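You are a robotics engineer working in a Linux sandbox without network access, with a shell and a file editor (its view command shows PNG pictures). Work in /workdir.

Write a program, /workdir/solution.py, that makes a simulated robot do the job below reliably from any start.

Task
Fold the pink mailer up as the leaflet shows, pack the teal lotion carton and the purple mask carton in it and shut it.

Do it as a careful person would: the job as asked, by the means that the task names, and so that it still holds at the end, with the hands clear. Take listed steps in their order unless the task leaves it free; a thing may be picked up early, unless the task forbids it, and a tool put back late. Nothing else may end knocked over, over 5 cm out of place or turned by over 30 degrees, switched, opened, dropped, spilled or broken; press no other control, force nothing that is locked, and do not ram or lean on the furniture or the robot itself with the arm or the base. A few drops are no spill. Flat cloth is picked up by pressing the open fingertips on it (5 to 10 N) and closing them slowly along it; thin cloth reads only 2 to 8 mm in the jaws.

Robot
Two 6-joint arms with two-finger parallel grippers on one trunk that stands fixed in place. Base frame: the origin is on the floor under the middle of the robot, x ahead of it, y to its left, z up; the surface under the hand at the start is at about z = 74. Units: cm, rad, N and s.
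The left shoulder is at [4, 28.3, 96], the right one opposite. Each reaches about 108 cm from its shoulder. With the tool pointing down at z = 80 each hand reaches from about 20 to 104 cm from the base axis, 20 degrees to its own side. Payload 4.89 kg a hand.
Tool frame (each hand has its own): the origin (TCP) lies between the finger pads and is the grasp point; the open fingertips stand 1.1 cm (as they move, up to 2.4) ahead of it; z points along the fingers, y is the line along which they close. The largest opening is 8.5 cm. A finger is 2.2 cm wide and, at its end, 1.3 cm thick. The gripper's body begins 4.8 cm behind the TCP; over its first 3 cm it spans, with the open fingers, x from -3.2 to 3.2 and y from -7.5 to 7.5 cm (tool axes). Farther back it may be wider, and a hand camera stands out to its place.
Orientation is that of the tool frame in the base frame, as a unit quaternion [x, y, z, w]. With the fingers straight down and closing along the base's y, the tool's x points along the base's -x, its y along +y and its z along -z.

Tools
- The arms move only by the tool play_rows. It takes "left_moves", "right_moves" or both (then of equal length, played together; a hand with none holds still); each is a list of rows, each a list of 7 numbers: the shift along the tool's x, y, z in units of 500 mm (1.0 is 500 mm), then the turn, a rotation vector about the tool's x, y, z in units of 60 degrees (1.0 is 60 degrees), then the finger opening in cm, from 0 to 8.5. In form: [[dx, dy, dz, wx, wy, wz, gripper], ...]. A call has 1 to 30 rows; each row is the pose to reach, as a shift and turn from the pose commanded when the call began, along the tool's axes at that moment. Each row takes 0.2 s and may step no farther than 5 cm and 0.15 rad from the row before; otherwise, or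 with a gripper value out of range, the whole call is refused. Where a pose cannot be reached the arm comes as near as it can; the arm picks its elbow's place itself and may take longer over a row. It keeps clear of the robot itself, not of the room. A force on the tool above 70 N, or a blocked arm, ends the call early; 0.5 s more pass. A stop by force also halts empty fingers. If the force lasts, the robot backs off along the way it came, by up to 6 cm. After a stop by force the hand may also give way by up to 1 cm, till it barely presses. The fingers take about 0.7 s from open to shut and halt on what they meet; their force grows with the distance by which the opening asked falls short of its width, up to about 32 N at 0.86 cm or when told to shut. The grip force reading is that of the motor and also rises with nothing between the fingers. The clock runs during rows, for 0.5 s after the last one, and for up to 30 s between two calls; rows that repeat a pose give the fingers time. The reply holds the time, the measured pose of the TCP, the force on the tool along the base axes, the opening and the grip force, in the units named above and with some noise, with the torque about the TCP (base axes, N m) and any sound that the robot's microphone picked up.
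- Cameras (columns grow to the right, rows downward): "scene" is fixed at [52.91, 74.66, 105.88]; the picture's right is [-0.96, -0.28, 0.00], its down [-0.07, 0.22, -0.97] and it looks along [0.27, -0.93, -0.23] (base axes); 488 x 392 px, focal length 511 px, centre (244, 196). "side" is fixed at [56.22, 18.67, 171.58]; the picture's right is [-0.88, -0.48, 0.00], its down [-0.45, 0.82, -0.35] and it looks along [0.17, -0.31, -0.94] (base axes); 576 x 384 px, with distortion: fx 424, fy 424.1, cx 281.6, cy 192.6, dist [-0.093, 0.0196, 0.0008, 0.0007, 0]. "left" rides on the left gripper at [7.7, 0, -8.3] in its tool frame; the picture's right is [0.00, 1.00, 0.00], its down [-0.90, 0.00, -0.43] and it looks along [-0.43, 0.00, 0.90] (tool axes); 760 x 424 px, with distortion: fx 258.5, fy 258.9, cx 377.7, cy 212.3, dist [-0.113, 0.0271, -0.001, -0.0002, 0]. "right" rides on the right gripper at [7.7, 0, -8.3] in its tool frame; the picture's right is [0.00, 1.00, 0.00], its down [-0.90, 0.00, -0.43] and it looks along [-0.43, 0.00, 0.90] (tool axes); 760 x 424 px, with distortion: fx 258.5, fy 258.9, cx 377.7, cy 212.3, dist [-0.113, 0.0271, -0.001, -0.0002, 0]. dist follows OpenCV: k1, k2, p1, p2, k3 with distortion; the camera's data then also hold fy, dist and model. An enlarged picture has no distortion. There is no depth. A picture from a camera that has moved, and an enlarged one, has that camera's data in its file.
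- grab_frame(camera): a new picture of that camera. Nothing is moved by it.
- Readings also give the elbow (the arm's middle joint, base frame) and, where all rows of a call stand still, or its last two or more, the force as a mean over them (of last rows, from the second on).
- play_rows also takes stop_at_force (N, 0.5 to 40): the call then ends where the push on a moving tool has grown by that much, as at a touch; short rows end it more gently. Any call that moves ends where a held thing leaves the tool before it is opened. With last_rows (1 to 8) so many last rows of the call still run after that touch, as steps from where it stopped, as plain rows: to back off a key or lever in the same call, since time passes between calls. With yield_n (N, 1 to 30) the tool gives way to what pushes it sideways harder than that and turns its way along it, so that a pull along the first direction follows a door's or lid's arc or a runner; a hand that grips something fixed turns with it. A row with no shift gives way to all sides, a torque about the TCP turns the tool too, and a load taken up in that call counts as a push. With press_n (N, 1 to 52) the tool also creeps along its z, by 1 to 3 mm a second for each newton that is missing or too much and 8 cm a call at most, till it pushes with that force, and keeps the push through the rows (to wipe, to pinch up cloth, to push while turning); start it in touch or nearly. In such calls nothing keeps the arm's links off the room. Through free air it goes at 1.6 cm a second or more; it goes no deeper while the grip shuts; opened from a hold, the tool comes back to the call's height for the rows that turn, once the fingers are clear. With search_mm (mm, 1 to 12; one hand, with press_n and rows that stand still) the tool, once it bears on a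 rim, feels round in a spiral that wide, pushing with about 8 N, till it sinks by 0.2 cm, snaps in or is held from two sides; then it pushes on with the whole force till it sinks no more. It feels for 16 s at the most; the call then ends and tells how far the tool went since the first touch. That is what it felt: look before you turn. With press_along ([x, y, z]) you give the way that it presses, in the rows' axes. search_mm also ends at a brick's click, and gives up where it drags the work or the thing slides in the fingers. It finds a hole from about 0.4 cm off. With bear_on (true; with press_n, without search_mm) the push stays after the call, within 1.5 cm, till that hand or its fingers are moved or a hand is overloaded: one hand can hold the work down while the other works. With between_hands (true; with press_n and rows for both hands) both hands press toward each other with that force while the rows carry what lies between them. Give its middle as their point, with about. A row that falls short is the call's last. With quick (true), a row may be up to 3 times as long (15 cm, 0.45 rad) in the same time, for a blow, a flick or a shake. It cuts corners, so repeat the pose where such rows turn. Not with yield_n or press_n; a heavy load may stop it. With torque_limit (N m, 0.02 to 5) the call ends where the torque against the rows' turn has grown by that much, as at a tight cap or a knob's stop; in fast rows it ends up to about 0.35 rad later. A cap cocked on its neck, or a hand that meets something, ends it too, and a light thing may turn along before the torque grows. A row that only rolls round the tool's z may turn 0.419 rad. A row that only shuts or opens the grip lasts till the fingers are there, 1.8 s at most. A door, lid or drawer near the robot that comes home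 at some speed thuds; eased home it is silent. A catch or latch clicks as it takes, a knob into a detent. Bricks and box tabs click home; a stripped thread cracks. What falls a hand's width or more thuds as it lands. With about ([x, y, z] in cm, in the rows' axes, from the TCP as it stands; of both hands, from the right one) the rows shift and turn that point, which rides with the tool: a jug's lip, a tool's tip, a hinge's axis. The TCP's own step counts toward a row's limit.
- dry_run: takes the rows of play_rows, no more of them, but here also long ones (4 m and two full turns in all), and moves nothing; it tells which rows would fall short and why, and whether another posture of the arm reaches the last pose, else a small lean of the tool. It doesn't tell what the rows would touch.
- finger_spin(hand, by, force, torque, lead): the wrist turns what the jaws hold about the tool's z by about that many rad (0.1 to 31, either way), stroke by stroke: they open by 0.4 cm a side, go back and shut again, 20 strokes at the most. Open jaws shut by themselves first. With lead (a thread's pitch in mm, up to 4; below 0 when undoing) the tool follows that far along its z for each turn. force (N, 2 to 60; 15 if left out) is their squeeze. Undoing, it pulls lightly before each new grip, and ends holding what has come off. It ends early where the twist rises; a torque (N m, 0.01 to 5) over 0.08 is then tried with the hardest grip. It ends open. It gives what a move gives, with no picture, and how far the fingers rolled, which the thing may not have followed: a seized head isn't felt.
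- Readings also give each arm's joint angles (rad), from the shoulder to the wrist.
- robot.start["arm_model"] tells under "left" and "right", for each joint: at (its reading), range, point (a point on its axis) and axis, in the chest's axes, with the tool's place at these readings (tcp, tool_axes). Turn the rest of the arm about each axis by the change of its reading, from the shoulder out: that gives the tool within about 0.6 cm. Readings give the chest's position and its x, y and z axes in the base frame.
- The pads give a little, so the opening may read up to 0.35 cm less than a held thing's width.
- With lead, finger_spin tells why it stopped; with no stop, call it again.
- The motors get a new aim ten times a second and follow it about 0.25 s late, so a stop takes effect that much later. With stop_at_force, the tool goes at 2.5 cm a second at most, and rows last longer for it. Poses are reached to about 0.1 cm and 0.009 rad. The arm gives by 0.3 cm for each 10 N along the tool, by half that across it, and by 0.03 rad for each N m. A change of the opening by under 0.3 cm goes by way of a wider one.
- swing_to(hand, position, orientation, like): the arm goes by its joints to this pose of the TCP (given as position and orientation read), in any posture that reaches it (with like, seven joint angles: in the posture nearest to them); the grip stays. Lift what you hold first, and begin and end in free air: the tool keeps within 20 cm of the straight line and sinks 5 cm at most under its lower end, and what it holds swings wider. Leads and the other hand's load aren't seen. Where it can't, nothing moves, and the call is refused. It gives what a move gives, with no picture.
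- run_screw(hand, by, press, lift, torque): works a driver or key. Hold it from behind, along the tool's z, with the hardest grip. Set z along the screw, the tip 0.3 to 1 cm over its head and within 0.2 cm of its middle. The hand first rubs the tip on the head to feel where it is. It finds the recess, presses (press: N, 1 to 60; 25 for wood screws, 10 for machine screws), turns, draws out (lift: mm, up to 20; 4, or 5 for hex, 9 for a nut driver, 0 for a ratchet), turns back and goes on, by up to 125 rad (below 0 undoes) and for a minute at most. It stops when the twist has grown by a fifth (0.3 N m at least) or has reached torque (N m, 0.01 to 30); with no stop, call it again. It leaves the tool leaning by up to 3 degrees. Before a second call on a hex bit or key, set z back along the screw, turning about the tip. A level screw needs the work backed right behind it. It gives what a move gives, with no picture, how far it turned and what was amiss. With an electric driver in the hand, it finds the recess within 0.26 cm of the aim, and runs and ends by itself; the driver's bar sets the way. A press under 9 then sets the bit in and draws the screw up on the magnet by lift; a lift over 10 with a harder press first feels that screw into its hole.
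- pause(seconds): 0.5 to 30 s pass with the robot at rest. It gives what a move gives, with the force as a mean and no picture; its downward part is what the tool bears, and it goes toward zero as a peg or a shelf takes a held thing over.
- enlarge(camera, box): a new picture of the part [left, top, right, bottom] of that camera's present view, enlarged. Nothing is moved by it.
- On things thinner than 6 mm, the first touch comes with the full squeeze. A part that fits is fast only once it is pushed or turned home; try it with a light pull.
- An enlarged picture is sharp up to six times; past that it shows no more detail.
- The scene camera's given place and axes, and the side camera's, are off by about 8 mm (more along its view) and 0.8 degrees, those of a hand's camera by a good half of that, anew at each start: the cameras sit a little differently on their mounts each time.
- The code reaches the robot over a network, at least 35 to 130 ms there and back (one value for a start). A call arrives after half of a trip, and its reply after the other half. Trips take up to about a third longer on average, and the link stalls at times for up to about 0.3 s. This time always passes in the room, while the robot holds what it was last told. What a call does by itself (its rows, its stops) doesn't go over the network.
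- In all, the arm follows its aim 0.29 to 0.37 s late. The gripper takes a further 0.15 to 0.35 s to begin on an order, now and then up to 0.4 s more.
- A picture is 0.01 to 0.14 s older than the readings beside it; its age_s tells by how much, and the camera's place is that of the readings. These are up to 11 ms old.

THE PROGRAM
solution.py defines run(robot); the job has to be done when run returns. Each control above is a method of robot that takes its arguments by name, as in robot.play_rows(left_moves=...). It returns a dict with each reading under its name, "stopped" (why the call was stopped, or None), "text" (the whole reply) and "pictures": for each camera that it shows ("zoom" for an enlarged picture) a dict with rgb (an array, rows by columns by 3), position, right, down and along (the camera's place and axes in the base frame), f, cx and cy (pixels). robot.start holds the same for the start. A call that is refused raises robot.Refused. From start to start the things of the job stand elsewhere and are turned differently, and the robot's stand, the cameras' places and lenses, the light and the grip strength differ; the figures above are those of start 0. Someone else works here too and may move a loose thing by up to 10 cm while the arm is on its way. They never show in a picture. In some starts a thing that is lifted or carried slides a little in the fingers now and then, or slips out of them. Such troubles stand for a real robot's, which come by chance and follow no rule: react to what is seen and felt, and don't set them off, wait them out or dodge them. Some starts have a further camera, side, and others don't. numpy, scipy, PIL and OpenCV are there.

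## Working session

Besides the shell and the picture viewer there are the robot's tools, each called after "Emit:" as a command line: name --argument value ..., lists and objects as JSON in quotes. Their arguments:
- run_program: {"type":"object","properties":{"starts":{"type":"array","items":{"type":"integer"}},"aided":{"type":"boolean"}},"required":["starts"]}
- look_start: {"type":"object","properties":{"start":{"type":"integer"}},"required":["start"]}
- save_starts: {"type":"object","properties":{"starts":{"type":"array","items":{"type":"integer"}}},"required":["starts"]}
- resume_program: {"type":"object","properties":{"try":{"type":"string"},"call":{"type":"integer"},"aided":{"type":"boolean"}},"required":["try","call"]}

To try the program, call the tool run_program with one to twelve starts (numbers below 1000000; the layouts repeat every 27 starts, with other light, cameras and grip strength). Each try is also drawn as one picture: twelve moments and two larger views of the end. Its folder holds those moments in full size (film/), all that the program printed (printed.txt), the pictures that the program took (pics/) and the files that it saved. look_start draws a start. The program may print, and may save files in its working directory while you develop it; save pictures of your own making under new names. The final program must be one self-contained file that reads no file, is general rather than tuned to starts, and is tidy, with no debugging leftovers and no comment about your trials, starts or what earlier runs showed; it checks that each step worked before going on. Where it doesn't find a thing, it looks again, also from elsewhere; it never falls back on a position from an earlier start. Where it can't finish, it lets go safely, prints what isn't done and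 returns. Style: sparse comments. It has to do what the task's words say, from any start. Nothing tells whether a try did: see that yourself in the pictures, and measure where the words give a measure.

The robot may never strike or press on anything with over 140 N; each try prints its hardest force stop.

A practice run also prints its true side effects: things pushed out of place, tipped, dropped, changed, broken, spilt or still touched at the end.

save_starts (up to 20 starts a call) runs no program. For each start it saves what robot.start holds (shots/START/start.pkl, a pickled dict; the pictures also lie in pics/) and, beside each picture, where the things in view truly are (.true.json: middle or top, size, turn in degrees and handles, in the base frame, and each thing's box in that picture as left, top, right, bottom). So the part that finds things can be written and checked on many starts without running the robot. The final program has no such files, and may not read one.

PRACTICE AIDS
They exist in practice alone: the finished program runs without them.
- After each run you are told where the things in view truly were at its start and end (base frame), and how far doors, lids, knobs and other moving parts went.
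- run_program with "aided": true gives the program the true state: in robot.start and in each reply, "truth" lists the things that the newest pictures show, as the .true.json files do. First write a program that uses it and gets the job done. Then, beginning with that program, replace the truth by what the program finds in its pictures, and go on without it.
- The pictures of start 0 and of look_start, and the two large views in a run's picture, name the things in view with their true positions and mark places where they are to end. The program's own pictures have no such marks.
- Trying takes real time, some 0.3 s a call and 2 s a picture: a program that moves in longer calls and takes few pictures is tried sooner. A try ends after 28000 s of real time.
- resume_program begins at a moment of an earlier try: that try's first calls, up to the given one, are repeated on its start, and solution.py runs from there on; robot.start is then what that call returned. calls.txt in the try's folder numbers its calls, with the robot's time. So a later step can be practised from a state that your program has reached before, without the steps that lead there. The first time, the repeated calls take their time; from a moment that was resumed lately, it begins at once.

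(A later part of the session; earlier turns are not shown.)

```bash
cd /workdir && cat dev/core.py
```

```text
import re

import cv2
import numpy as np
from scipy.spatial.transform import Rotation as Rot

HANDS = ('left', 'right')
HAND = {-1: 'left', 1: 'right'}
UP = np.array([0., 0., 1.])
DOWN = np.diag([-1., 1., -1.])
SHUT, OPEN = 0., 8.5
CARD = .24


class Trouble(Exception):
    pass


def vec(*v):
    return np.array(v, float)


def unit(v):
    return np.asarray(v, float) / np.linalg.norm(v)


def sin(deg):
    return np.sin(np.radians(deg))


def cos(deg):
    return np.cos(np.radians(deg))


def wrap(deg):
    return (deg + 180) % 360 - 180


def rotv(v):
    return cv2.Rodrigues(np.asarray(v, float))[0]


def rz(deg):
    return rotv([0, 0, np.radians(deg)])


def turn_between(a, b):
    return Rot.from_matrix(a.T @ b).as_rotvec()


def split(R):
    """Tool orientation as a lean vector and a roll from straight down."""
    axis = np.cross(UP, -R[:, 2])
    size = np.linalg.norm(axis)
    lean = axis / size * np.arctan2(size, -R[2, 2]) if size > 1e-9 else np.zeros(3)
    Z = rotv(-lean) @ R @ DOWN
    return np.r_[lean[:2], np.arctan2(Z[1, 0], Z[0, 0])]


def join(a):
    return rotv([a[0], a[1], 0]) @ rotv([0, 0, a[2]]) @ DOWN


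def tip_length(grip):
    return np.sqrt(5.7 ** 2 - max(grip / 2 - .68, 0) ** 2) - 3.31


def tip(point, R, grip=SHUT):
    """Pose that puts the middle of the fingertips at the point."""
    return point - R[:, 2] * tip_length(grip), R, grip


def against(point, normal, R, grip=SHUT):
    """Pose in which the fingertips just touch the face with this outward normal."""
    x, y, z = np.abs(normal @ R)
    return tip(point + normal * (1.1 * x + grip / 2 * y + max(.75 * y, 1.3 * y - .6 * z)), R, grip)


def shifted(pose, by):
    return pose[0] + by, pose[1], pose[2]


def backed(pose, by):
    return shifted(pose, -by * pose[1][:, 2])


def swung(pose, pivot, axis, deg):
    R = rotv(axis * np.radians(deg))
    return pivot + R @ (pose[0] - pivot), R @ pose[1], pose[2]


def as_row(start, pose):
    shift, turn = (pose[0] - start[0]) @ start[1] / 50, turn_between(start[1], pose[1]) / np.radians(60)
    return [float(v) for v in (*shift, *turn, np.clip(pose[2], SHUT, OPEN))]


class Place:
    """Frame on the table: x to the right (mirrored for side -1), y ahead, z up."""

    def __init__(self, origin, yaw=-90., side=1):
        self.origin, self.yaw, self.side = np.asarray(origin, float), yaw, side
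        self.axes = rz(yaw) @ np.diag([side, 1., 1.])

    def on(self, side):
        return Place(self.origin, self.yaw, side)

    def at(self, *p):
        return self.origin + self.axes @ vec(*p)

    def dir(self, *v):
        return self.axes @ vec(*v)

    def local(self, p):
        return (np.asarray(p) - self.origin) @ self.axes

    def tool(self, toward=0., lean=0., roll=0.):
        """Tool leaning toward an azimuth; at roll 0 its camera is on the near side, at 90 toward +x."""
        axis = np.cross(UP, self.dir(cos(toward), sin(toward), 0))
        return rotv(axis * np.radians(lean)) @ rz(self.yaw + 90 + self.side * roll) @ DOWN


class Arms:
    def __init__(self, robot):
        self.robot, self.last = robot, robot.start
        self.aim = {}
        for h in HANDS:
            grip = self.opening(h)
            self.aim[h] = (*self.pose(h), min(grip, OPEN) if grip > .45 else SHUT)

    def pose(self, h):
        return vec(*self.last[h + '_position']), Rot.from_quat(self.last[h + '_orientation']).as_matrix()

    def opening(self, h):
        return self.last[h + '_opening']

    def force(self, h):
        return vec(*self.last.get(h + '_mean force', self.last[h + '_ft_force']))

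    def rows(self, ways, step, turn):
        now = {h: self.aim[h] for h in ways}
        rows = {h: [] for h in ways}
        for k in range(max(map(len, ways.values()))):
            goal = {h: w[min(k, len(w) - 1)] for h, w in ways.items()}
            ends = {h: (split(now[h][1]), split(goal[h][1])) for h in ways}
            n = max(max(np.linalg.norm(goal[h][0] - now[h][0]) / step, np.linalg.norm(b - a) * 1.15 / turn)
                    for h, (a, b) in ends.items())
            n = max(1, int(np.ceil(n - 1e-6)))
            for h, (a, b) in ends.items():
                (p, _, g), (q, _, e) = now[h], goal[h]
                rows[h] += [(p + (q - p) * t, join(a + (b - a) * t), g + (e - g) * t) for t in np.arange(1, n + 1) / n]
            now = goal
        return rows

    def move(self, ways, step=3.5, turn=.14, settle=0, carrying=False, **options):
        """Play waypoints (position, orientation, opening) per hand; returns why it stopped, if it did."""
        rows = {h: r + r[-1:] * settle for h, r in self.rows(ways, step, turn).items()}
        while any(rows.values()):
            moves = {h + '_moves': [as_row(self.aim[h], pose) for pose in r[:30]] for h, r in rows.items()}
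            self.last = reply = self.robot.play_rows(**moves, **options)
            stopped, played = reply['stopped'], max(map(len, moves.values()))
            if stopped:
                row = re.search(r'row (\d+)', stopped)
                played = min(played, int(row.group(1))) if row else played
            elif any('out of reach' in key for key in reply):
                stopped = 'out of reach'
            for h, r in rows.items():
                goal = r[played - 1]
                self.aim[h] = (*self.pose(h), goal[2]) if stopped or 'press_n' in options else goal
            if stopped and (carrying or 'left the tool' not in stopped):
                return stopped
            if stopped:
                rows = self.rows({h: r[played - 1:] for h, r in rows.items()}, step * 1.01, turn * 1.01)
            else:
                rows = {h: r[played:] for h, r in rows.items()}

    def rest(self, ways, **options):
        """End in free air, where the measured pose is the commanded one; a press leaves the two apart."""
        self.run(ways, settle=2, **options)
        for h in ways:
            self.aim[h] = (*self.pose(h), self.aim[h][2])

    def run(self, ways, **options):
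        stopped = self.move(ways, **options)
        if stopped:
            raise Trouble(f'a move was stopped: {stopped}')

    def go(self, h, *way, **options):
        self.run({h: way}, **options)

    def both(self, left, right, **options):
        self.run({'left': left, 'right': right}, **options)

    def touch(self, h, *way, newtons=3, step=.35):
        return bool(self.move({h: way}, step=step, stop_at_force=newtons))

    def ease(self, h, *way, short=0.):
        """Move slowly through what should be free air, up to this distance from the end."""
        if self.touch(h, *way, newtons=5, step=1) and np.linalg.norm(self.aim[h][0] - way[-1][0]) > short:
            raise Trouble(f'the {h} hand met something unexpected')

    def reaches(self, h, *way):
        rows = self.rows({h: way}, 60, .8)[h]
        try:
            return 'every row is in reach' in self.robot.dry_run(**{h + '_moves': [as_row(self.aim[h], r) for r in rows]})['text']
        except self.robot.Refused:
            return False

    def grip(self, h, opening):
        self.go(h, (*self.aim[h][:2], opening), settle=1)
        return self.opening(h)

    def shift(self, h, by, **options):
        return self.go(h, shifted(self.aim[h], by), **options)

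    def wait(self, seconds):
        self.last = self.robot.pause(seconds=seconds)

    def bear(self, h, newtons):
        """Press straight down and keep pressing."""
        along = [float(v) for v in -UP @ self.aim[h][1]]
        self.go(h, self.aim[h], settle=6, press_n=newtons, press_along=along, bear_on=True)
```

```bash
cd /workdir && cat dev/see.py
```

```text
def mirrored(half):
    return half + [(-x, y) for x, y in half[::-1]]


def mailer_panels():
    """Name: (parent, point on the crease, way out from it, outline in the flat blank)."""
    panels = {
        'base': (None, None, None, mirrored([(8.82, -5.15), (8.82, 5.15)])),
        'front': ('base', (0, -5.15), (0, -1), mirrored([(8.6, -5.15), (8.6, -11.27), (1.2, -11.27), (.4, -10.4)])),
        'back': ('base', (0, 5.15), (0, 1), mirrored([(8.6, 5.15), (8.6, 11.3)])),
        'lid': ('back', (0, 11.24), (0, 1), mirrored([(7.8, 11.24), (7.8, 21.25)])),
        'flap': ('lid', (0, 21.2), (0, 1), mirrored([(7.35, 21.2), (7.3, 24.9), (7., 25.7), (6.4, 26.25), (5.5, 26.5)]))}
    ear = [(8.49, 5.5), (12.9, 5.5), (13.3, 5.9), (13.3, 9.5), (10.8, 10.9), (8.49, 11.1)]
    wing = [(7.7, 11.45), (9.1, 11.75), (10.4, 12.6), (11.7, 13.95), (12.95, 15.7), (12.95, 18.65), (7.7, 20.55)]
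    for side, name in HAND.items():
        for part, parent, outline in (
                ('front ear', 'front', [(x, -y) for x, y in ear]), ('back ear', 'back', ear), ('wing', 'lid', wing),
                ('outer', 'base', [(8.82, -5.27), (15, -5.27), (15, 5.27), (8.82, 5.27)]),
                ('top', name + ' outer', [(14.92, -4.92), (15.6, -4.92), (15.6, 4.92), (14.92, 4.92)]),
                ('inner', name + ' top', [(15.6, -4.92), (21.47, -4.62), (21.47, 4.62), (15.6, 4.92)])):
            panels[f'{name} {part}'] = parent, (side * outline[0][0], 0), (side, 0), [(side * x, y) for x, y in outline]
    return panels


PANELS = mailer_panels()


class Shape:
    """Flat faces whose place follows from a state: x, y, z, yaw, pitch, roll and crease angles."""

    def __init__(self, colour, thickness=0.):
        self.colour, self.thickness = colour, thickness
        faces = self.faces({})
        self.first = np.cumsum([0] + [len(f) for f in faces[:-1]])
        marks = [(k, first + i, first + (i + 1) % len(face), t)
                 for k, (face, first) in enumerate(zip(faces, self.first)) for i in range(len(face))
                 for t in np.linspace(0, 1, int(np.linalg.norm(face[(i + 1) % len(face)] - face[i]) / .45) + 1, endpoint=False)]
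        self.face, self.start, self.end, self.part = (np.array(column) for column in zip(*marks))

    def corners(self, state):
        R = rz(state['yaw']) @ rotv(np.radians([state.get('roll', 0), state.get('pitch', 0), 0]))
        return np.vstack(self.faces(state)) @ R.T + vec(state['x'], state['y'], state['z'])

    def rim(self, state):
        corners = self.corners(state)
        return corners[self.start] + self.part[:, None] * (corners[self.end] - corners[self.start])

    def skin(self, state, view):
        """Shift from each rim point to the surface that the camera sees, and the rim's direction."""
        corners = self.corners(state)
        a, b, c = (corners[self.first + i] for i in range(3))
        normals = np.cross(b - a, c - a)
        normals *= (np.sign(((view.position - a) * normals).sum(1)) / np.linalg.norm(normals, axis=1))[:, None]
        return normals[self.face] * self.thickness / 2, corners[self.end] - corners[self.start]

    def silhouette(self, pixels, size, scale=1):
        mask = np.zeros([n * scale for n in size], np.uint8)
        fixed = np.round(((np.clip(pixels, -999, 1999) + .5) * scale - .5) * 8).astype(np.int32)
        for k in range(len(self.first)):
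            cv2.fillPoly(mask, [fixed[self.face == k]], 1, shift=3)
        return mask


class Mailer(Shape):
    def frames(self, state):
        frames = {}
        for name, (parent, point, way, _) in PANELS.items():
            R, t = frames[parent] if parent else (np.eye(3), UP * CARD / 2)
            if state.get(name):
                fold, pivot = rotv(vec(way[1], -way[0], 0) * np.radians(state[name])), vec(*point, 0)
                R, t = R @ fold, R @ (pivot - fold @ pivot) + t
            frames[name] = R, t
        return frames

    def faces(self, state):
        return [np.array(PANELS[name][3]) @ R[:, :2].T + t for name, (R, t) in self.frames(state).items()]

    def point(self, state, panel, x, y):
        """Where a point of the flat blank has gone."""
        R, t = self.frames(state)[panel]
        return place_of(state).at(*(R @ vec(x, y, 0) + t))


class Carton(Shape):
    def __init__(self, name, colour, lean, *size):
        self.name, self.lean, self.size, self.width = name, lean, vec(*size), size[1]
        super().__init__(colour)

    def faces(self, state):
        ring = np.array([(1, 1, 0), (-1, 1, 0), (-1, -1, 0), (1, -1, 0)]) * self.size / 2
        low, high = ring, ring + UP * self.size[2]
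        return [high] + [np.array([low[i - 1], low[i], high[i], high[i - 1]]) for i in range(4)]


class Leaflet(Shape):
    """The three largest drawings on the sloping board; its origin is the middle of the lower edge."""
    width, depth, slope = 42, 18, 61
    drawings = ([(4.3, 1), (15.7, 1), (15.7, 7.8), (4.3, 7.8)],
                [(-15.3, 6.4), (-12.3, 8.5), (-5.2, 5.8), (-5.2, 3.2), (-8.1, 1.1), (-15.3, 3.8)],
                [(.2, 14.6), (2.8, 16.7), (9.2, 14.5), (9.2, 12.2), (6.6, 10.2), (.2, 12.6)])

    def faces(self, state):
        return [np.array(outline) @ [[1, 0, 0], [0, cos(self.slope), sin(self.slope)]] + .4 * UP for outline in self.drawings]


MAILER, LEAFLET = Mailer('pink', CARD), Leaflet('pink')
TEAL = Carton('teal lotion carton', 'teal', 10, 9, 5, 1.8)
PURPLE = Carton('purple mask carton', 'purple', 0, 11, 3.4, 1.9)


def place_of(state):
    return Place([state['x'], state['y'], state['z']], state['yaw'])


def state_of(place):
    return dict(zip('xyz', map(float, place.origin)), yaw=place.yaw)


def ramp(x, low, high):
    return np.clip((x - low) / (high - low), 0, 1).astype(np.float32)


def filled(mask):
    return cv2.morphologyEx(mask, cv2.MORPH_CLOSE, np.ones((5, 5)))


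def sample(image, pixels, outside=0.):
    flat = pixels.reshape(-1, pixels.shape[-2], 2).astype(np.float32)
    return np.vstack([cv2.remap(image, rows, None, cv2.INTER_LINEAR, borderValue=outside)
                      for rows in np.array_split(flat, len(flat) // 30000 + 1)]).reshape(pixels.shape[:-1])


class Camera:
    def __init__(self):
        self.mount, self.white = np.zeros(6), None


class View:
    def __init__(self, picture, camera):
        self.camera, self.position = camera, vec(*picture['position'])
        self.axes = np.array([picture['right'], picture['down'], picture['along']], float).T
        self.lens = picture['f'], picture.get('fy', picture['f']), picture['cx'], picture['cy'], *picture.get('dist', [0] * 5)
        rgb = cv2.GaussianBlur(picture['rgb'].astype(np.float32), (0, 0), .6)
        if camera.white is None:
            tint = np.log((rgb + 8) / (rgb[..., 1:2] + 8))
            grey = (np.abs(tint).max(2) < .22) & (rgb[..., 1] > np.median(rgb[..., 1]))
            camera.white = np.median(rgb[grey], axis=0)
        r, g, b = cv2.split(rgb / camera.white)
        self.light, self.red, self.blue = (r + g + b) / 3, np.log((r + .05) / (g + .05)), np.log((b + .05) / (g + .05))
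        dark = cv2.morphologyEx((np.maximum(np.maximum(r, g), b) < .3).astype(np.uint8), cv2.MORPH_OPEN, np.ones((7, 7)))
        dark &= (np.abs(self.red) < .3) & (np.abs(self.blue) < .3)
        self.hidden = cv2.dilate(cv2.morphologyEx(dark, cv2.MORPH_CLOSE, np.ones((15, 15))), np.ones((5, 5))).astype(np.float32)
        self.colours = {
            'pink': (ramp(self.red, .1, .2) * ramp(self.red, .95, .8) * ramp(self.blue, .34, .24), r - g),
            'teal': (filled(ramp(self.red, -.25, -.55) * ramp(np.abs(self.blue), .4, .3)), (g - r) / (self.light + .6)),
            'purple': (filled(ramp(self.blue - .3 * np.abs(self.red), .1, .24) * ramp(self.red, -.16, -.06) * ramp(self.red, .9, .7)),
                       (b - g) / (self.light + .6))}

    def project(self, points):
        fx, fy, cx, cy, k1, k2, p1, p2, k3 = self.lens
        mount = self.camera.mount
        axes, origin = self.axes @ rotv(mount[3:]), self.position + self.axes @ mount[:3]
        x, y, z = np.moveaxis((points - origin.astype(points.dtype)) @ axes.astype(points.dtype), -1, 0)
        z = np.maximum(z, .35 * np.hypot(x, y) + 1e-3)
        x, y = x / z, y / z
        r = x * x + y * y
        k = 1 + r * (k1 + r * (k2 + r * k3)) + 2 * (p1 * y + p2 * x)
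        return np.stack([fx * (x * k + p2 * r) + cx, fy * (y * k + p1 * r) + cy], -1)

    def votes(self, colour):
        return (2 * self.colours[colour][0] - 1) * (1 - self.hidden)


def border(shape, state, view):
    """Rim points on the outline of the shape in this view, with their pixels and outward normals."""
    skin, along = shape.skin(state, view)
    rim = shape.rim(state) + skin
    pixels = view.project(rim)
    normals = (view.project(rim + .01 * along) - pixels) @ [[0, 1], [-1, 0]]
    normals /= np.linalg.norm(normals, axis=1)[:, None] + 1e-9
    mask = shape.silhouette(pixels, view.hidden.shape, 3)

    def covered(by):
        return sample(mask, (pixels + by * normals)[None] * 3 + 1, 1)[0] > 0

    normals[covered(.9)] *= -1
    keep = np.flatnonzero(covered(-2.5) & ~covered(.9) & ~covered(3.5) & (shape.part > 0))
    return keep, skin[keep], pixels[keep], normals[keep]


def edges(shape, state, view, reach):
    """Where the colour really ends, along the normals of the shape's outline."""
    keep, skin, pixels, normals = border(shape, state, view)
    if not len(keep):
        return keep, skin, pixels, normals, 0
    steps = np.arange(-reach - 3, reach + 3.1, .5)
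    zoom = np.maximum(1, 28 / np.linalg.norm(shape.rim(state)[keep] - view.position, axis=1))[:, None]
    lines = pixels[:, None] + steps[:, None] * (normals * zoom)[:, None]
    member, level = (sample(image, lines) for image in view.colours[shape.colour])
    hidden = sample(view.hidden, lines, 1)
    fall = level[:, 4:-8] - level[:, 8:-4]
    fits = (member[:, 1:-11] > .5) & (member[:, 11:-1] < .5) & (hidden[:, 1:-11] + hidden[:, 11:-1] == 0)
    best = np.argmax(fall * fits * (1 - .5 * np.abs(steps[6:-6]) / reach), axis=1)
    near = np.abs(np.arange(fall.shape[1]) - best[:, None]) <= 3
    weights = np.maximum(fall - .4 * (fall * near).max(1)[:, None], 0) * near + 1e-9
    found = pixels + normals * zoom * (weights @ steps[6:-6] / weights.sum(1))[:, None]
    good = fits[np.arange(len(best)), best]
    return keep[good], skin[good], found[good], (normals / zoom)[good], (hidden[:, np.abs(steps) < 3].max(1) == 0).sum()


def fit(shape, views, guess, spread, calibrate=False, reaches=(12, 8, 6, 4, 3, 3)):
    """Refine the entries of the state named in spread; also gives the share of the outline that matches."""
    names, cameras = list(spread), list({id(v.camera): v.camera for v in views}.values()) if calibrate else []
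    sigma = np.r_[[spread[n] for n in names], np.tile([.5, .5, .5, .01, .01, .01], len(cameras))]
    prior = np.r_[[guess.get(n, 0) for n in names], np.zeros(6 * len(cameras))]
    now = np.zeros(len(sigma))

    def state_at(scaled):
        values = prior + scaled * sigma
        for camera, mount in zip(cameras, values[len(names):].reshape(-1, 6)):
            camera.mount = mount
        return {**guess, **dict(zip(names, map(float, values)))}

    def misses(scaled):
        rim = shape.rim(state_at(scaled))
        return np.concatenate([((view.project(rim[keep] + skin) - found) * normals).sum(1)
                               for view, (keep, skin, found, normals, _) in zip(views, seen)])

    for reach in reaches:
        seen = [edges(shape, state_at(now), view, reach) for view in views]
        miss = misses(now)
        slopes = np.column_stack([(misses(now + 1e-3 * e) - miss) / 1e-3 for e in np.eye(len(now))])
        step = np.zeros(len(now))
        for _ in range(4):
            weights = .2 / (1 + ((miss + slopes @ step) / (reach / 5)) ** 2)
            step = -np.linalg.solve(slopes.T * weights @ slopes + np.eye(len(now)), slopes.T @ (weights * miss) + now)
        now += step
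    matched = (np.abs(misses(now)) < 1.5).sum()
    return state_at(now), matched / max(sum(s[-1] for s in seen), 40)


def search(shape, views, state, xs, ys, yaws):
    """Coarse place of a shape: its colour just inside the outline and none just outside."""
    grid = np.stack(np.meshgrid(xs, ys, 0.), -1).reshape(-1, 1, 3).astype(np.float32)
    score, local = np.zeros((len(yaws), len(grid))), {**state, 'x': 0, 'y': 0, 'yaw': 0}
    rim = shape.rim(local)
    for view in views:
        keep, _, pixels, normals = border(shape, state, view)
        pick = slice(None, None, len(keep) // 70 + 1)
        keep, normals, placed = keep[pick], normals[pick], shape.rim(state)[keep[pick]]
        ray = placed - view.position
        ray /= np.linalg.norm(ray, axis=1)[:, None]
        out = normals @ view.axes[:, :2].T
        out -= ray * (out[:, 2] / np.minimum(ray[:, 2], -.3))[:, None]
        out = 1.2 * out / np.linalg.norm(out, axis=1)[:, None] @ rz(state['yaw'])
        points, signs = np.vstack([rim[keep] - out, rim[keep] + out]), np.repeat([1., -1.], len(keep))
        votes = cv2.GaussianBlur(view.votes(shape.colour), (0, 0), 2)
        for k, yaw in enumerate(yaws if len(keep) else ()):
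            score[k] += sample(votes, view.project(grid + (points @ rz(yaw).T).astype(np.float32))) @ signs / len(signs)
    k, i = np.unravel_index(score.argmax(), score.shape)
    return {**state, 'x': float(grid[i, 0, 0]), 'y': float(grid[i, 0, 1]), 'yaw': float(yaws[k])}


def agreement(shape, views, state):
    """Area in square cm by which the shape's colour outweighs other colours within its outline."""
    rim, total = shape.rim(state), 0.
    for view in views:
        mask = shape.silhouette(view.project(rim), view.hidden.shape)
        total += view.votes(shape.colour)[mask > 0].sum() * (np.linalg.norm(rim.mean(0) - view.position) / view.lens[0]) ** 2
    return total


def table_edge(views, top):
    """The table's near edge: a step in colour that runs across the robot's front in every view."""
    xs = np.arange(40, 85, .1)
    grid = np.stack(np.meshgrid(xs, np.arange(-45, 45, .5), top), -1)[:, :, 0]
    score = np.zeros(len(xs) - 8)
    for view in views:
        pixels = view.project(grid)
        masked = sample(np.maximum(view.hidden, view.colours['pink'][0]), pixels, 1) > .3
        planes = np.stack([sample(p, pixels) for p in (np.log(view.light + .05), 2 * view.red, 2 * view.blue)], -1)
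        steps = np.ma.array(np.linalg.norm(planes[:, 8:] - planes[:, :-8], axis=2), mask=masked[:, 8:] | masked[:, :-8])
        score += np.log(np.where(steps.count(0) > 50, np.ma.median(steps, 0).filled(0), 0) + .03)
    score = np.maximum(score - np.median(score), 0)
    near = np.abs(xs[4:-4] - xs[4:-4][score.argmax()]) < .9
    weights = np.maximum(score - .6 * score.max(), 0) * near
    return float(xs[4:-4] @ weights / weights.sum()) if score.max() > .5 * len(views) else None


class Plan:
    """Map of the table in half-centimetre cells."""
    grid = np.stack(np.meshgrid(np.arange(40, 115, .5), np.arange(-75, 75, .5)), -1)
    x, y = grid[..., 0], grid[..., 1]

    @classmethod
    def cells(cls, points):
        return (points[..., :2] - cls.grid[0, 0]) * 2

    @classmethod
    def cover(cls, shape, state):
        return shape.silhouette(cls.cells(shape.rim(state)), cls.x.shape) > 0

    @classmethod
    def local(cls, place):
        return np.moveaxis((cls.grid - place.origin[:2]) @ place.axes[:2, :2], -1, 0)

    @staticmethod
    def distance(mask):
        return cv2.distanceTransform((~mask).astype(np.uint8), cv2.DIST_L2, 5) / 2

    @classmethod
    def clutter(cls, views, top, known):
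        """Cells that no view shows as bare table, apart from the known things."""
        bare = cls.distance(known) < 2
        for view in views:
            plain = (np.abs(view.red) < .16) & (np.abs(view.blue) < .16) & (view.light > .5)
            bare |= sample(plain.astype(np.float32), view.project(np.dstack([cls.grid, 0 * cls.x + top]))) > .5
        return cv2.morphologyEx((~bare).astype(np.uint8), cv2.MORPH_OPEN, np.ones((3, 3))) > 0
```

```bash
cd /workdir && sed -n 1,420p dev/job.py
```

```text
SURVEY = [((22, 62, 37), (-90, 10, 0)), ((22, 76, 34), (0, 0, 90)), ((22, 76, 34), (0, 0, -90))]
SECOND_SURVEY = [((36, 60, 40), (-90, 15, 0)), ((13, 64, 41), (-90, 15, 0)), ((34, 72, 37), (0, 0, 90))]
PRESS_POINTS = [(18.5, 0), (-18.5, 0), (12, 0), (-12, 0), (0, -8.5), (6, -8.5), (-6, -8.5), (0, 23.5),
                (5, 18.5), (-5, 18.5), (0, 13), (6, 8), (-6, 8), (6, 0), (-6, 0)]
MIDDLE = (0, 4.5, 0)
FREE = {'x': 9, 'y': 9, 'yaw': 20}
ROLLED = {'outer': 90, 'top': 84, 'inner': 96, 'front ear': 90, 'back ear': 90}
LIDS = [{'lid': a, 'flap': b} for a, b in ((90, 88), (0, 45), (30, 50), (58, 65), (0, 0), (25, 0), (55, 0))]


def flap_crease(lid):
    return vec(5.3 - 9.96 * sin(lid), 6.22 + 9.96 * cos(lid))


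def within_reach(side, p):
    return np.hypot(p[0] - 4, p[1] + 28.3 * side) < 91


def on_side(side, angles):
    return {f'{HAND[side]} {part}': angle for part, angle in angles.items()}


def looseness(state):
    """How far each entry of the mailer's state may be from what is expected."""
    spread = dict(FREE)
    for wall in ('front', 'back'):
        if state.get(wall):
            spread[wall] = 8
            spread.update({f'{h} {wall} ear': 12 for h in HANDS if not state.get(h + ' outer')})
    if state.get('back'):
        spread.update({part: 12 if abs(state.get(part, 0)) > 20 else 2 for part in ('lid', 'flap', 'left wing', 'right wing')})
    spread.update({h + ' outer': 4 for h in HANDS if state.get(h + ' outer')})
    return spread


def near(a, b, distance, angle):
    return np.linalg.norm((a.origin - b.origin)[:2]) < distance and abs(wrap(a.yaw - b.yaw)) < angle


class Job:
    def __init__(self, robot):
        self.robot, self.arms = robot, Arms(robot)
        self.cameras = {h: Camera() for h in HANDS}
        self.top, self.cartons = 74., {}
        self.spot = self.mailer = self.leaflet = self.taken = None

    # Looking

    def look(self, *hands):
        return [View(self.robot.grab_frame(camera=h)['pictures'][h], self.cameras[h]) for h in hands or HANDS]

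    def tour(self, stops):
        views, floor = [], Place([0, 0, self.top])
        for point, lean in stops:
            self.arms.both(*([tip(floor.on(side).at(*point), floor.on(side).tool(*lean))] for side in HAND), step=4.5, settle=2)
            views += self.look()
        return views

    def survey(self):
        """Find the blank, calibrate both hand cameras on its outline, then find the rest."""
        anywhere = {'x': 78, 'y': 0, 'z': self.top, 'yaw': 0}
        for stops in (SURVEY, SECOND_SURVEY, SURVEY):
            views = self.tour(stops)
            for camera in self.cameras.values():
                camera.mount = np.zeros(6)
            guess = search(MAILER, views, anywhere, np.arange(52, 102, 2.5), np.arange(-40, 41, 2.5), np.arange(0, 360, 10))
            self.mailer, quality = fit(MAILER, views, guess, FREE, calibrate=True)
            self.edge = table_edge(views, self.top)
            if quality > .65 and self.edge:
                break
        else:
            raise Trouble('the flat mailer or the table edge is not found')
        self.see_leaflet(views)
        self.home = self.leaflet
        known = Plan.cover(MAILER, self.mailer)
        for carton in (TEAL, PURPLE):
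            self.cartons[carton] = anywhere
            self.find_carton(carton, views)
            known |= Plan.cover(carton, self.cartons[carton])
        self.clutter = Plan.clutter(views, self.top, known) & (Plan.x > self.edge + 1)
        blocked = Plan.y[self.clutter & (Plan.x < self.edge + 28) & (Plan.distance(known) > 4)]
        right, left = blocked[blocked < -15].max(initial=-75), blocked[blocked > 15].min(initial=75)
        centre = np.clip(0, right + 41, left - 41) if left - right > 82 else (left + right) / 2
        self.spot = Place([self.edge + 7.6, centre, self.top], -90)
        self.reversed = Place([max(self.edge + 12.5, 72.5), centre, self.top], 90)

    def see_leaflet(self, views):
        guess = self.leaflet or {'x': self.edge + 43, 'y': 0, 'z': self.top, 'yaw': -90}
        xs, ys = (np.arange(-r, r + 1, 1.5) for r in ((12, 12) if self.leaflet else (19.5, 42)))
        guess = search(LEAFLET, views, guess, guess['x'] + xs, guess['y'] + ys, np.arange(-135, -44, 5))
        found, quality = fit(LEAFLET, views, guess, FREE)
        if quality > .5:
            self.leaflet = found
        return quality > .5

    def see_carton(self, carton, views, radius):
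        state = self.cartons[carton]
        for wide in (False, True):
            if wide:
                xs, ys = (np.arange(max(state[k] - radius, a), min(state[k] + radius, b), 1.5) for k, a, b in (('x', 50, 112), ('y', -62, 62)))
                state = search(carton, views, state, xs, ys, np.arange(0, 180, 15))
            found, quality = fit(carton, views, state, FREE, reaches=(9, 6, 4, 3, 3))
            if quality > .45 and agreement(carton, views, found) > 9:
                self.cartons[carton] = found
                return True
        return False

    def find_carton(self, carton, views):
        if not (self.see_carton(carton, views, 70) or any(self.see_carton(carton, self.tour(s), 70) for s in (SECOND_SURVEY, SURVEY))):
            raise Trouble(f'the {carton.name} is not found')

    def see_mailer(self, views, options=({},), radius=14):
        """Fit each set of crease angles and keep the one that the pictures bear out, the first if in doubt."""
        for wide in (False, True):
            fits = []
            for option in options:
                guess = {**self.mailer, **option}
                if wide:
                    steps = np.arange(-radius, radius + 1, 2.)
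                    guess = search(MAILER, views, guess, guess['x'] + steps, guess['y'] + steps, guess['yaw'] + np.arange(-48, 49, 6))
                state, quality = fit(MAILER, views, guess, looseness(guess))
                fits.append((agreement(MAILER, views, state) + 4 * (not fits), quality, state))
            _, quality, state = max(fits, key=lambda f: f[0])
            if quality > .55:
                self.mailer = state
                return True
        return False

    def locate(self, *options):
        """Stand by and find the mailer; from elsewhere if that fails."""
        self.stand_by()
        self.views = self.look()
        if not self.see_mailer(self.views, options or ({},)):
            self.views = self.tour(SECOND_SURVEY)
            self.stand_by()
            if not self.see_mailer(self.views, options or ({},), 24):
                raise Trouble('the mailer is not found in the shape expected')
        return place_of(self.mailer)

    def confirm(self, *hands):
        """The mailer's place once it is held; it must not have been moved since the last look."""
        before = place_of(self.mailer)
        if not self.see_mailer(self.look(*hands)):
            return before
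        if not near(before, place_of(self.mailer), 1.6, 6):
            raise Trouble('the mailer has moved')
        return place_of(self.mailer)

    def glance(self, side, *options):
        """Look with one hand while the other holds on."""
        self.stand_by(side)
        if not self.see_mailer(self.look(HAND[side]), options):
            raise Trouble('the mailer is not seen')

    # Common moves

    def stand_by(self, *sides):
        frames = [self.spot.on(side) for side in sides or HAND]
        self.arms.rest({HAND[f.side]: [tip(f.at(25, -8, 22), f.tool(-20, 25))] for f in frames})

    def retreat(self):
        """Put back what was taken, let go and back both hands out along their fingers, then up."""
        arms = self.arms
        if self.taken and arms.opening(self.taken[0]) > 2.5:
            hand, pose = self.taken
            rise = max(self.top + 11 - arms.aim[hand][0][2], 0)
            arms.move({hand: [shifted(arms.aim[hand], rise * UP), shifted(pose, 10 * UP), shifted(pose, 1.5 * UP)]}, step=2)
            arms.touch(hand, pose)
        self.taken = None
        for hand in sorted(HANDS, key=lambda h: -arms.aim[h][0][2]):
            p, R = arms.pose(hand)
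            arms.aim[hand] = p, R, arms.aim[hand][2]
            if .1 < arms.opening(hand) < 6:
                arms.move({hand: [(p, R, max(arms.opening(hand) + 1, 2.5))]}, settle=2)
            out = backed(arms.aim[hand], 7)
            arms.move({hand: [out, shifted(out, UP * np.clip(self.top + 26 - out[0][2], 0, 16))]}, step=2)

    def persist(self, what, step, done, tries=3):
        for _ in range(tries):
            try:
                step()
            except Trouble as trouble:
                print(f'{what}: {trouble}')
                self.retreat()
            if done():
                return
        raise Trouble(f'could not {what}')

    # Cartons

    def grasps(self, carton, state, leans):
        for lean in leans:
            for yaw in sorted((wrap(state['yaw']), wrap(state['yaw'] + 180)), key=abs):
                for side in sorted(HAND, key=lambda s: s * state['y']):
                    if abs(yaw) < 125:
                        yield HAND[side], yaw, lean

    def grasp_pose(self, carton, state, yaw, lean):
        frame = place_of({**state, 'yaw': yaw - 90})
        return tip(frame.at(0, -max(lean - 15, 0) / 8, .35 + 1.1 * sin(lean)), frame.tool(-90, lean), carton.width)

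    def choose_grasp(self, carton, state, leans):
        for hand, yaw, lean in self.grasps(carton, state, leans):
            pose = self.grasp_pose(carton, state, yaw, lean)
            if self.arms.reaches(hand, shifted(pose, 9 * UP), pose):
                return hand, yaw, lean

    def pick(self, carton, leans):
        """Take the carton across its width; gives the hand and the tool's lean."""
        arms, wide = self.arms, min(carton.width + 3, OPEN)
        state = self.cartons[carton]
        grasp = self.choose_grasp(carton, state, leans)
        if not grasp:
            raise Trouble(f'the {carton.name} is out of reach')
        hand, yaw, lean = grasp
        pose = (*self.grasp_pose(carton, state, yaw, lean)[:2], wide)
        arms.go(hand, shifted(pose, UP * 20 - 5 * vec(1, 0, 0)), shifted(pose, 9 * UP), settle=2)
        self.see_carton(carton, self.look(hand), 14)
        now = self.cartons[carton]
        yaw += (now['yaw'] - yaw + 90) % 180 - 90
        if np.hypot(now['x'] - state['x'], now['y'] - state['y']) > 2 or abs(yaw - grasp[1]) > 15:
            raise Trouble(f'the {carton.name} has moved')
        pose = (*self.grasp_pose(carton, now, yaw, lean)[:2], wide)
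        arms.go(hand, shifted(pose, 3 * UP), step=2.5)
        arms.ease(hand, pose)
        if abs(arms.grip(hand, carton.width - 1) - carton.width) > .55:
            arms.grip(hand, wide)
            raise Trouble(f'the {carton.name} is not in the fingers')
        self.taken = hand, arms.aim[hand]
        arms.shift(hand, 3.5 * UP, step=1.5, carrying=True)
        return hand, lean

    def work_zone(self):
        """Table cells over which the blank and the fingers will pass."""
        x, y = Plan.x - self.edge, Plan.y - self.spot.origin[1]
        zone = (np.abs(y) < 36) & (x < 12) | (np.hypot(x - 9.5, y) < 24.5)
        blank = place_of(self.mailer)
        for _ in range(8):
            way = self.plan_stroke(blank, self.reversed)[0]
            for blank in way:
                zone |= Plan.cover(MAILER, state_of(blank))
            if near(blank, self.reversed, 1, 2):
                break
        return zone

    def park(self, carton, zone):
        arms, state = self.arms, self.cartons[carton]
        room = np.minimum(Plan.distance(zone) - 1.5, Plan.distance(self.clutter) - 5.5)
        if self.leaflet:
            x, y = Plan.local(place_of(self.leaflet))
            room = np.minimum(room, np.maximum(np.abs(x) - LEAFLET.width / 2, -y) - 10)
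        for other in set(self.cartons) - {carton}:
            room = np.minimum(room, Plan.distance(Plan.cover(other, self.cartons[other])) - 4)
        spots = [{**state, 'x': self.edge + x, 'y': y, 'yaw': 0} for x in range(12, 27, 2) for y in range(-58, 59, 2)]
        spots.sort(key=lambda s: np.hypot(s['x'] - state['x'], s['y'] - state['y']) - 30 * min(room[Plan.cover(carton, s)].min(), 0))
        hand, lean = self.pick(carton, (carton.lean, 20, 30))
        spot = next((s for s in spots[:12] if arms.reaches(hand, self.grasp_pose(carton, s, 0, min(lean, carton.lean)))), spots[0])
        pose = (*self.grasp_pose(carton, spot, 0, lean)[:2], arms.aim[hand][2])
        arms.go(hand, shifted(pose, 3.5 * UP), shifted(pose, 1.5 * UP), step=2.5, carrying=True)
        arms.touch(hand, pose)
        self.cartons[carton], self.taken = spot, None
        arms.grip(hand, carton.width + 2)
        arms.shift(hand, 14 * UP)

    def clear_way(self):
        """Move aside each carton that is in the way or too far off to be taken for packing."""
        for carton in self.cartons:
            def clear():
                state = self.cartons[carton]
                return (Plan.distance(self.work_zone())[Plan.cover(carton, state)].min() > .5
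                        and self.choose_grasp(carton, state, [carton.lean]))

            def moved():
                self.locate()
                self.find_carton(carton, self.views)
                return clear()

            if not clear():
                self.persist(f'move the {carton.name} aside', lambda: self.park(carton, self.work_zone()), moved, 4)

    def put_in(self, carton):
        """The teal carton goes on the floor against the back wall, the purple one across it."""
        arms = self.arms
        hand, _ = self.pick(carton, [carton.lean])
        side, grip = -1 if hand == 'left' else 1, arms.aim[hand][2]
        y, z, lean, roll = (.4, .78, 10, 0) if carton is TEAL else (-.5, 4.1, 20, 90)

        def at(frame, x, y, z):
            return (*tip(frame.at(x, y, z), frame.tool(-90, lean, roll), carton.width)[:2], grip)

        frame = place_of(self.mailer).on(side)
        arms.go(hand, at(frame, 23, -1, 4.5), at(frame, 17, -1, 8.3), step=2.5, settle=2, carrying=True)
        self.see_mailer(self.look(HAND[-side]))
        frame = place_of(self.mailer).on(side)
        arms.go(hand, at(frame, 17, -1, 8.3), at(frame, 0, -1, 8.3), at(frame, 0, y, 7.8), step=2, carrying=True)
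        arms.touch(hand, at(frame, 0, y, z), step=.6)
        if arms.pose(hand)[0][2] > at(frame, 0, y, z + .9)[0][2]:
            raise Trouble(f'the {carton.name} does not go in')
        self.taken = None
        arms.grip(hand, carton.width + 1)
        arms.go(hand, backed(arms.aim[hand], 2), backed(arms.aim[hand], 12), step=2)

    def is_inside(self, carton, box):
        frame = box.on(-1 if box.origin[1] > 0 else 1)
        hand = HAND[frame.side]
        self.arms.go(hand, tip(frame.at(2, 1, 26), frame.tool(-90, 10)), settle=2)
        view, = self.look(hand)
        self.stand_by(frame.side)
        x, y = np.meshgrid(np.arange(-7.75, 8, .5), np.arange(-4.75, 5, .5))
        opening = box.origin + np.dstack([x, y, 0 * x + 6.2]) @ box.axes.T
        return sample(view.colours[carton.colour][0], view.project(opening)).sum() / 4 > 6

    def pack(self, carton):
        def packed():
            if self.is_inside(carton, self.locate()):
                return True
            self.find_carton(carton, self.views)

        self.see_carton(carton, self.views, 14)
        self.persist(f'pack the {carton.name}', lambda: self.put_in(carton), packed, 4)
        del self.cartons[carton]

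    # Moving the mailer

    def plan_stroke(self, blank, goal):
        """Largest part of the way to the goal that two fingertips pressed on the blank can slide it."""
        start, end, turn = blank.at(*MIDDLE), goal.at(*MIDDLE), wrap(goal.yaw - blank.yaw)
        if np.linalg.norm(end - start) > 5 and abs(turn) > 15:
            turn = 0.
        best = None
        for part in np.linspace(1, .1, 10):
            if abs(turn * part) > 62:
                continue
            way = []
            for t in np.linspace(0, part, 9):
                yaw = blank.yaw + turn * t
                way.append(Place(start + (end - start) * t - rz(yaw) @ MIDDLE, yaw))
            tracks = [np.array([w.at(x, y, CARD) for w in way]) for x, y in PRESS_POINTS]
            tracks = [t for t in tracks if t[:, 0].min() > self.edge + 2.5 and t[:, 0].max() < self.edge + 30]
            for a in [t for t in tracks if all(within_reach(-1, p) for p in t)]:
                for b in [t for t in tracks if all(within_reach(1, p) for p in t)]:
                    span = np.linalg.norm(a[0] - b[0])
                    score = part * min(span, 34) ** 1.5 + .01 * span
                    if (a - b)[:, 1].min() > 15 and (best is None or score > best[0]):
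                        best = score, way, (a, b), turn * part
        if best is None:
            raise Trouble('the blank is out of reach')
        return best[1:]

    def slide(self, goal, stay=None):
        arms, blank = self.arms, place_of(self.mailer)
        way, tracks, turn = self.plan_stroke(blank, goal)
        ways = []
        for side, track in zip(HAND, tracks):
            rolls = np.linspace(-turn / 2, turn / 2, len(track)) * side
            ways.append([against(p, UP, self.spot.on(side).tool(-45, 24, r)) for p, r in zip(track, rolls)])
        arms.both(*([shifted(w[0], 11 * UP)] for w in ways), settle=2)
        self.confirm()
        arms.both(*([shifted(w[0], 2.5 * UP)] for w in ways), step=2.5)
        if arms.move({h: [shifted(w[0], .6 * UP)] for h, w in zip(HANDS, ways)}, step=1, stop_at_force=5):
            raise Trouble('something lies on the blank')
        arms.both(*([shifted(w[0], -.75 * UP)] for w in ways), step=.4, settle=1)
        arms.both(*([shifted(p, -.75 * UP) for p in w[1:]] for w in ways), step=.8, settle=1)
        self.mailer.update(state_of(way[-1]))
        arms.run({h: [shifted(w[-1], rise * UP) for rise in (0, .8, 2, 10)] for h, w in zip(HANDS, ways) if h != stay})

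    def catch(self):
        """Where along the leaflet the blank is caught under it, and how deep."""
        if self.leaflet:
            x, y, _ = place_of(self.leaflet).local(MAILER.rim(self.mailer)).T
            under = (np.abs(x) < LEAFLET.width / 2) & (y > 0)
            if under.any():
                return np.average(x[under], weights=y[under]), y[under].max()

    def near_corner(self):
        firm = Plan.distance(~Plan.cover(MAILER, self.mailer)) > 1.6
        return vec(*Plan.grid[firm][np.argmin((Plan.x + .05 * np.abs(Plan.y - self.mailer['y']))[firm])], self.top + CARD / 2)

    def on_board(self, leaflet, along, side):
        """Pose with the fingertips against the foot of the leaflet's board."""
        board, slope = place_of(leaflet), LEAFLET.slope
        point = board.at(along, 2 * cos(slope), .4 + 2 * sin(slope))
        return against(point, board.dir(0, -sin(slope), cos(slope)), board.on(side).tool(-60, 42))

    def pull_free(self):
        """Draw the blank until a corner overhangs the table, pinch it there and push the leaflet off."""
        arms, blank, (along, depth) = self.arms, place_of(self.mailer), self.catch()
        side = 1 if place_of(self.leaflet).at(along, 0, 0)[1] > 0 else -1
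        hand, pusher = HAND[side], HAND[-side]
        draw = max(self.near_corner()[0] - self.edge + 3.5, depth + self.leaflet['x'] - self.home['x'], 0)
        self.slide(Place(blank.origin - vec(1.35 * draw, 0, 0), blank.yaw), pusher)
        self.stand_by(side)
        views = self.look(hand)
        corner = self.see_mailer(views) and self.see_leaflet(views) and self.catch() and [self.near_corner()]
        if not corner or corner[0][0] > self.edge - 2.4:
            return self.lift_off(pusher)
        for toward in (-60, -50, -40, -30):
            R = self.spot.on(side).tool(toward, 90, toward)
            pinch = (*tip(corner[0] + 1.1 * R[:, 2], R)[:2], 4)
            way = shifted(backed(pinch, 3), 12 * UP), backed(pinch, 3)
            if arms.reaches(hand, *way, pinch):
                break
        arms.go(hand, way[0])
        arms.ease(hand, way[1], pinch)
        self.pinch(hand)
        self.lift_off(pusher)
        along, depth = self.catch()
        push = self.on_board(self.leaflet, np.clip(along, -18, 18), -side)
        ahead = unit((push[0] - corner[0]) * [1, 1, 0])
        arms.go(pusher, shifted(push, 9 * UP - 3 * ahead), shifted(push, -2 * ahead), step=2.5)
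        for k in np.linspace(0, depth + 2.5, 6):
            arms.touch(pusher, shifted(push, k * ahead), newtons=40, step=.4)
        arms.go(pusher, backed(arms.aim[pusher], 4), shifted(backed(arms.aim[pusher], 6), 10 * UP), step=2.5)
        self.let_go(hand, 4, 4)
        arms.shift(hand, 14 * UP)

    def put_leaflet_back(self):
        now, goal = ({HAND[side]: self.on_board(state, 12 * side, side) for side in HAND} for state in (self.leaflet, self.home))
```

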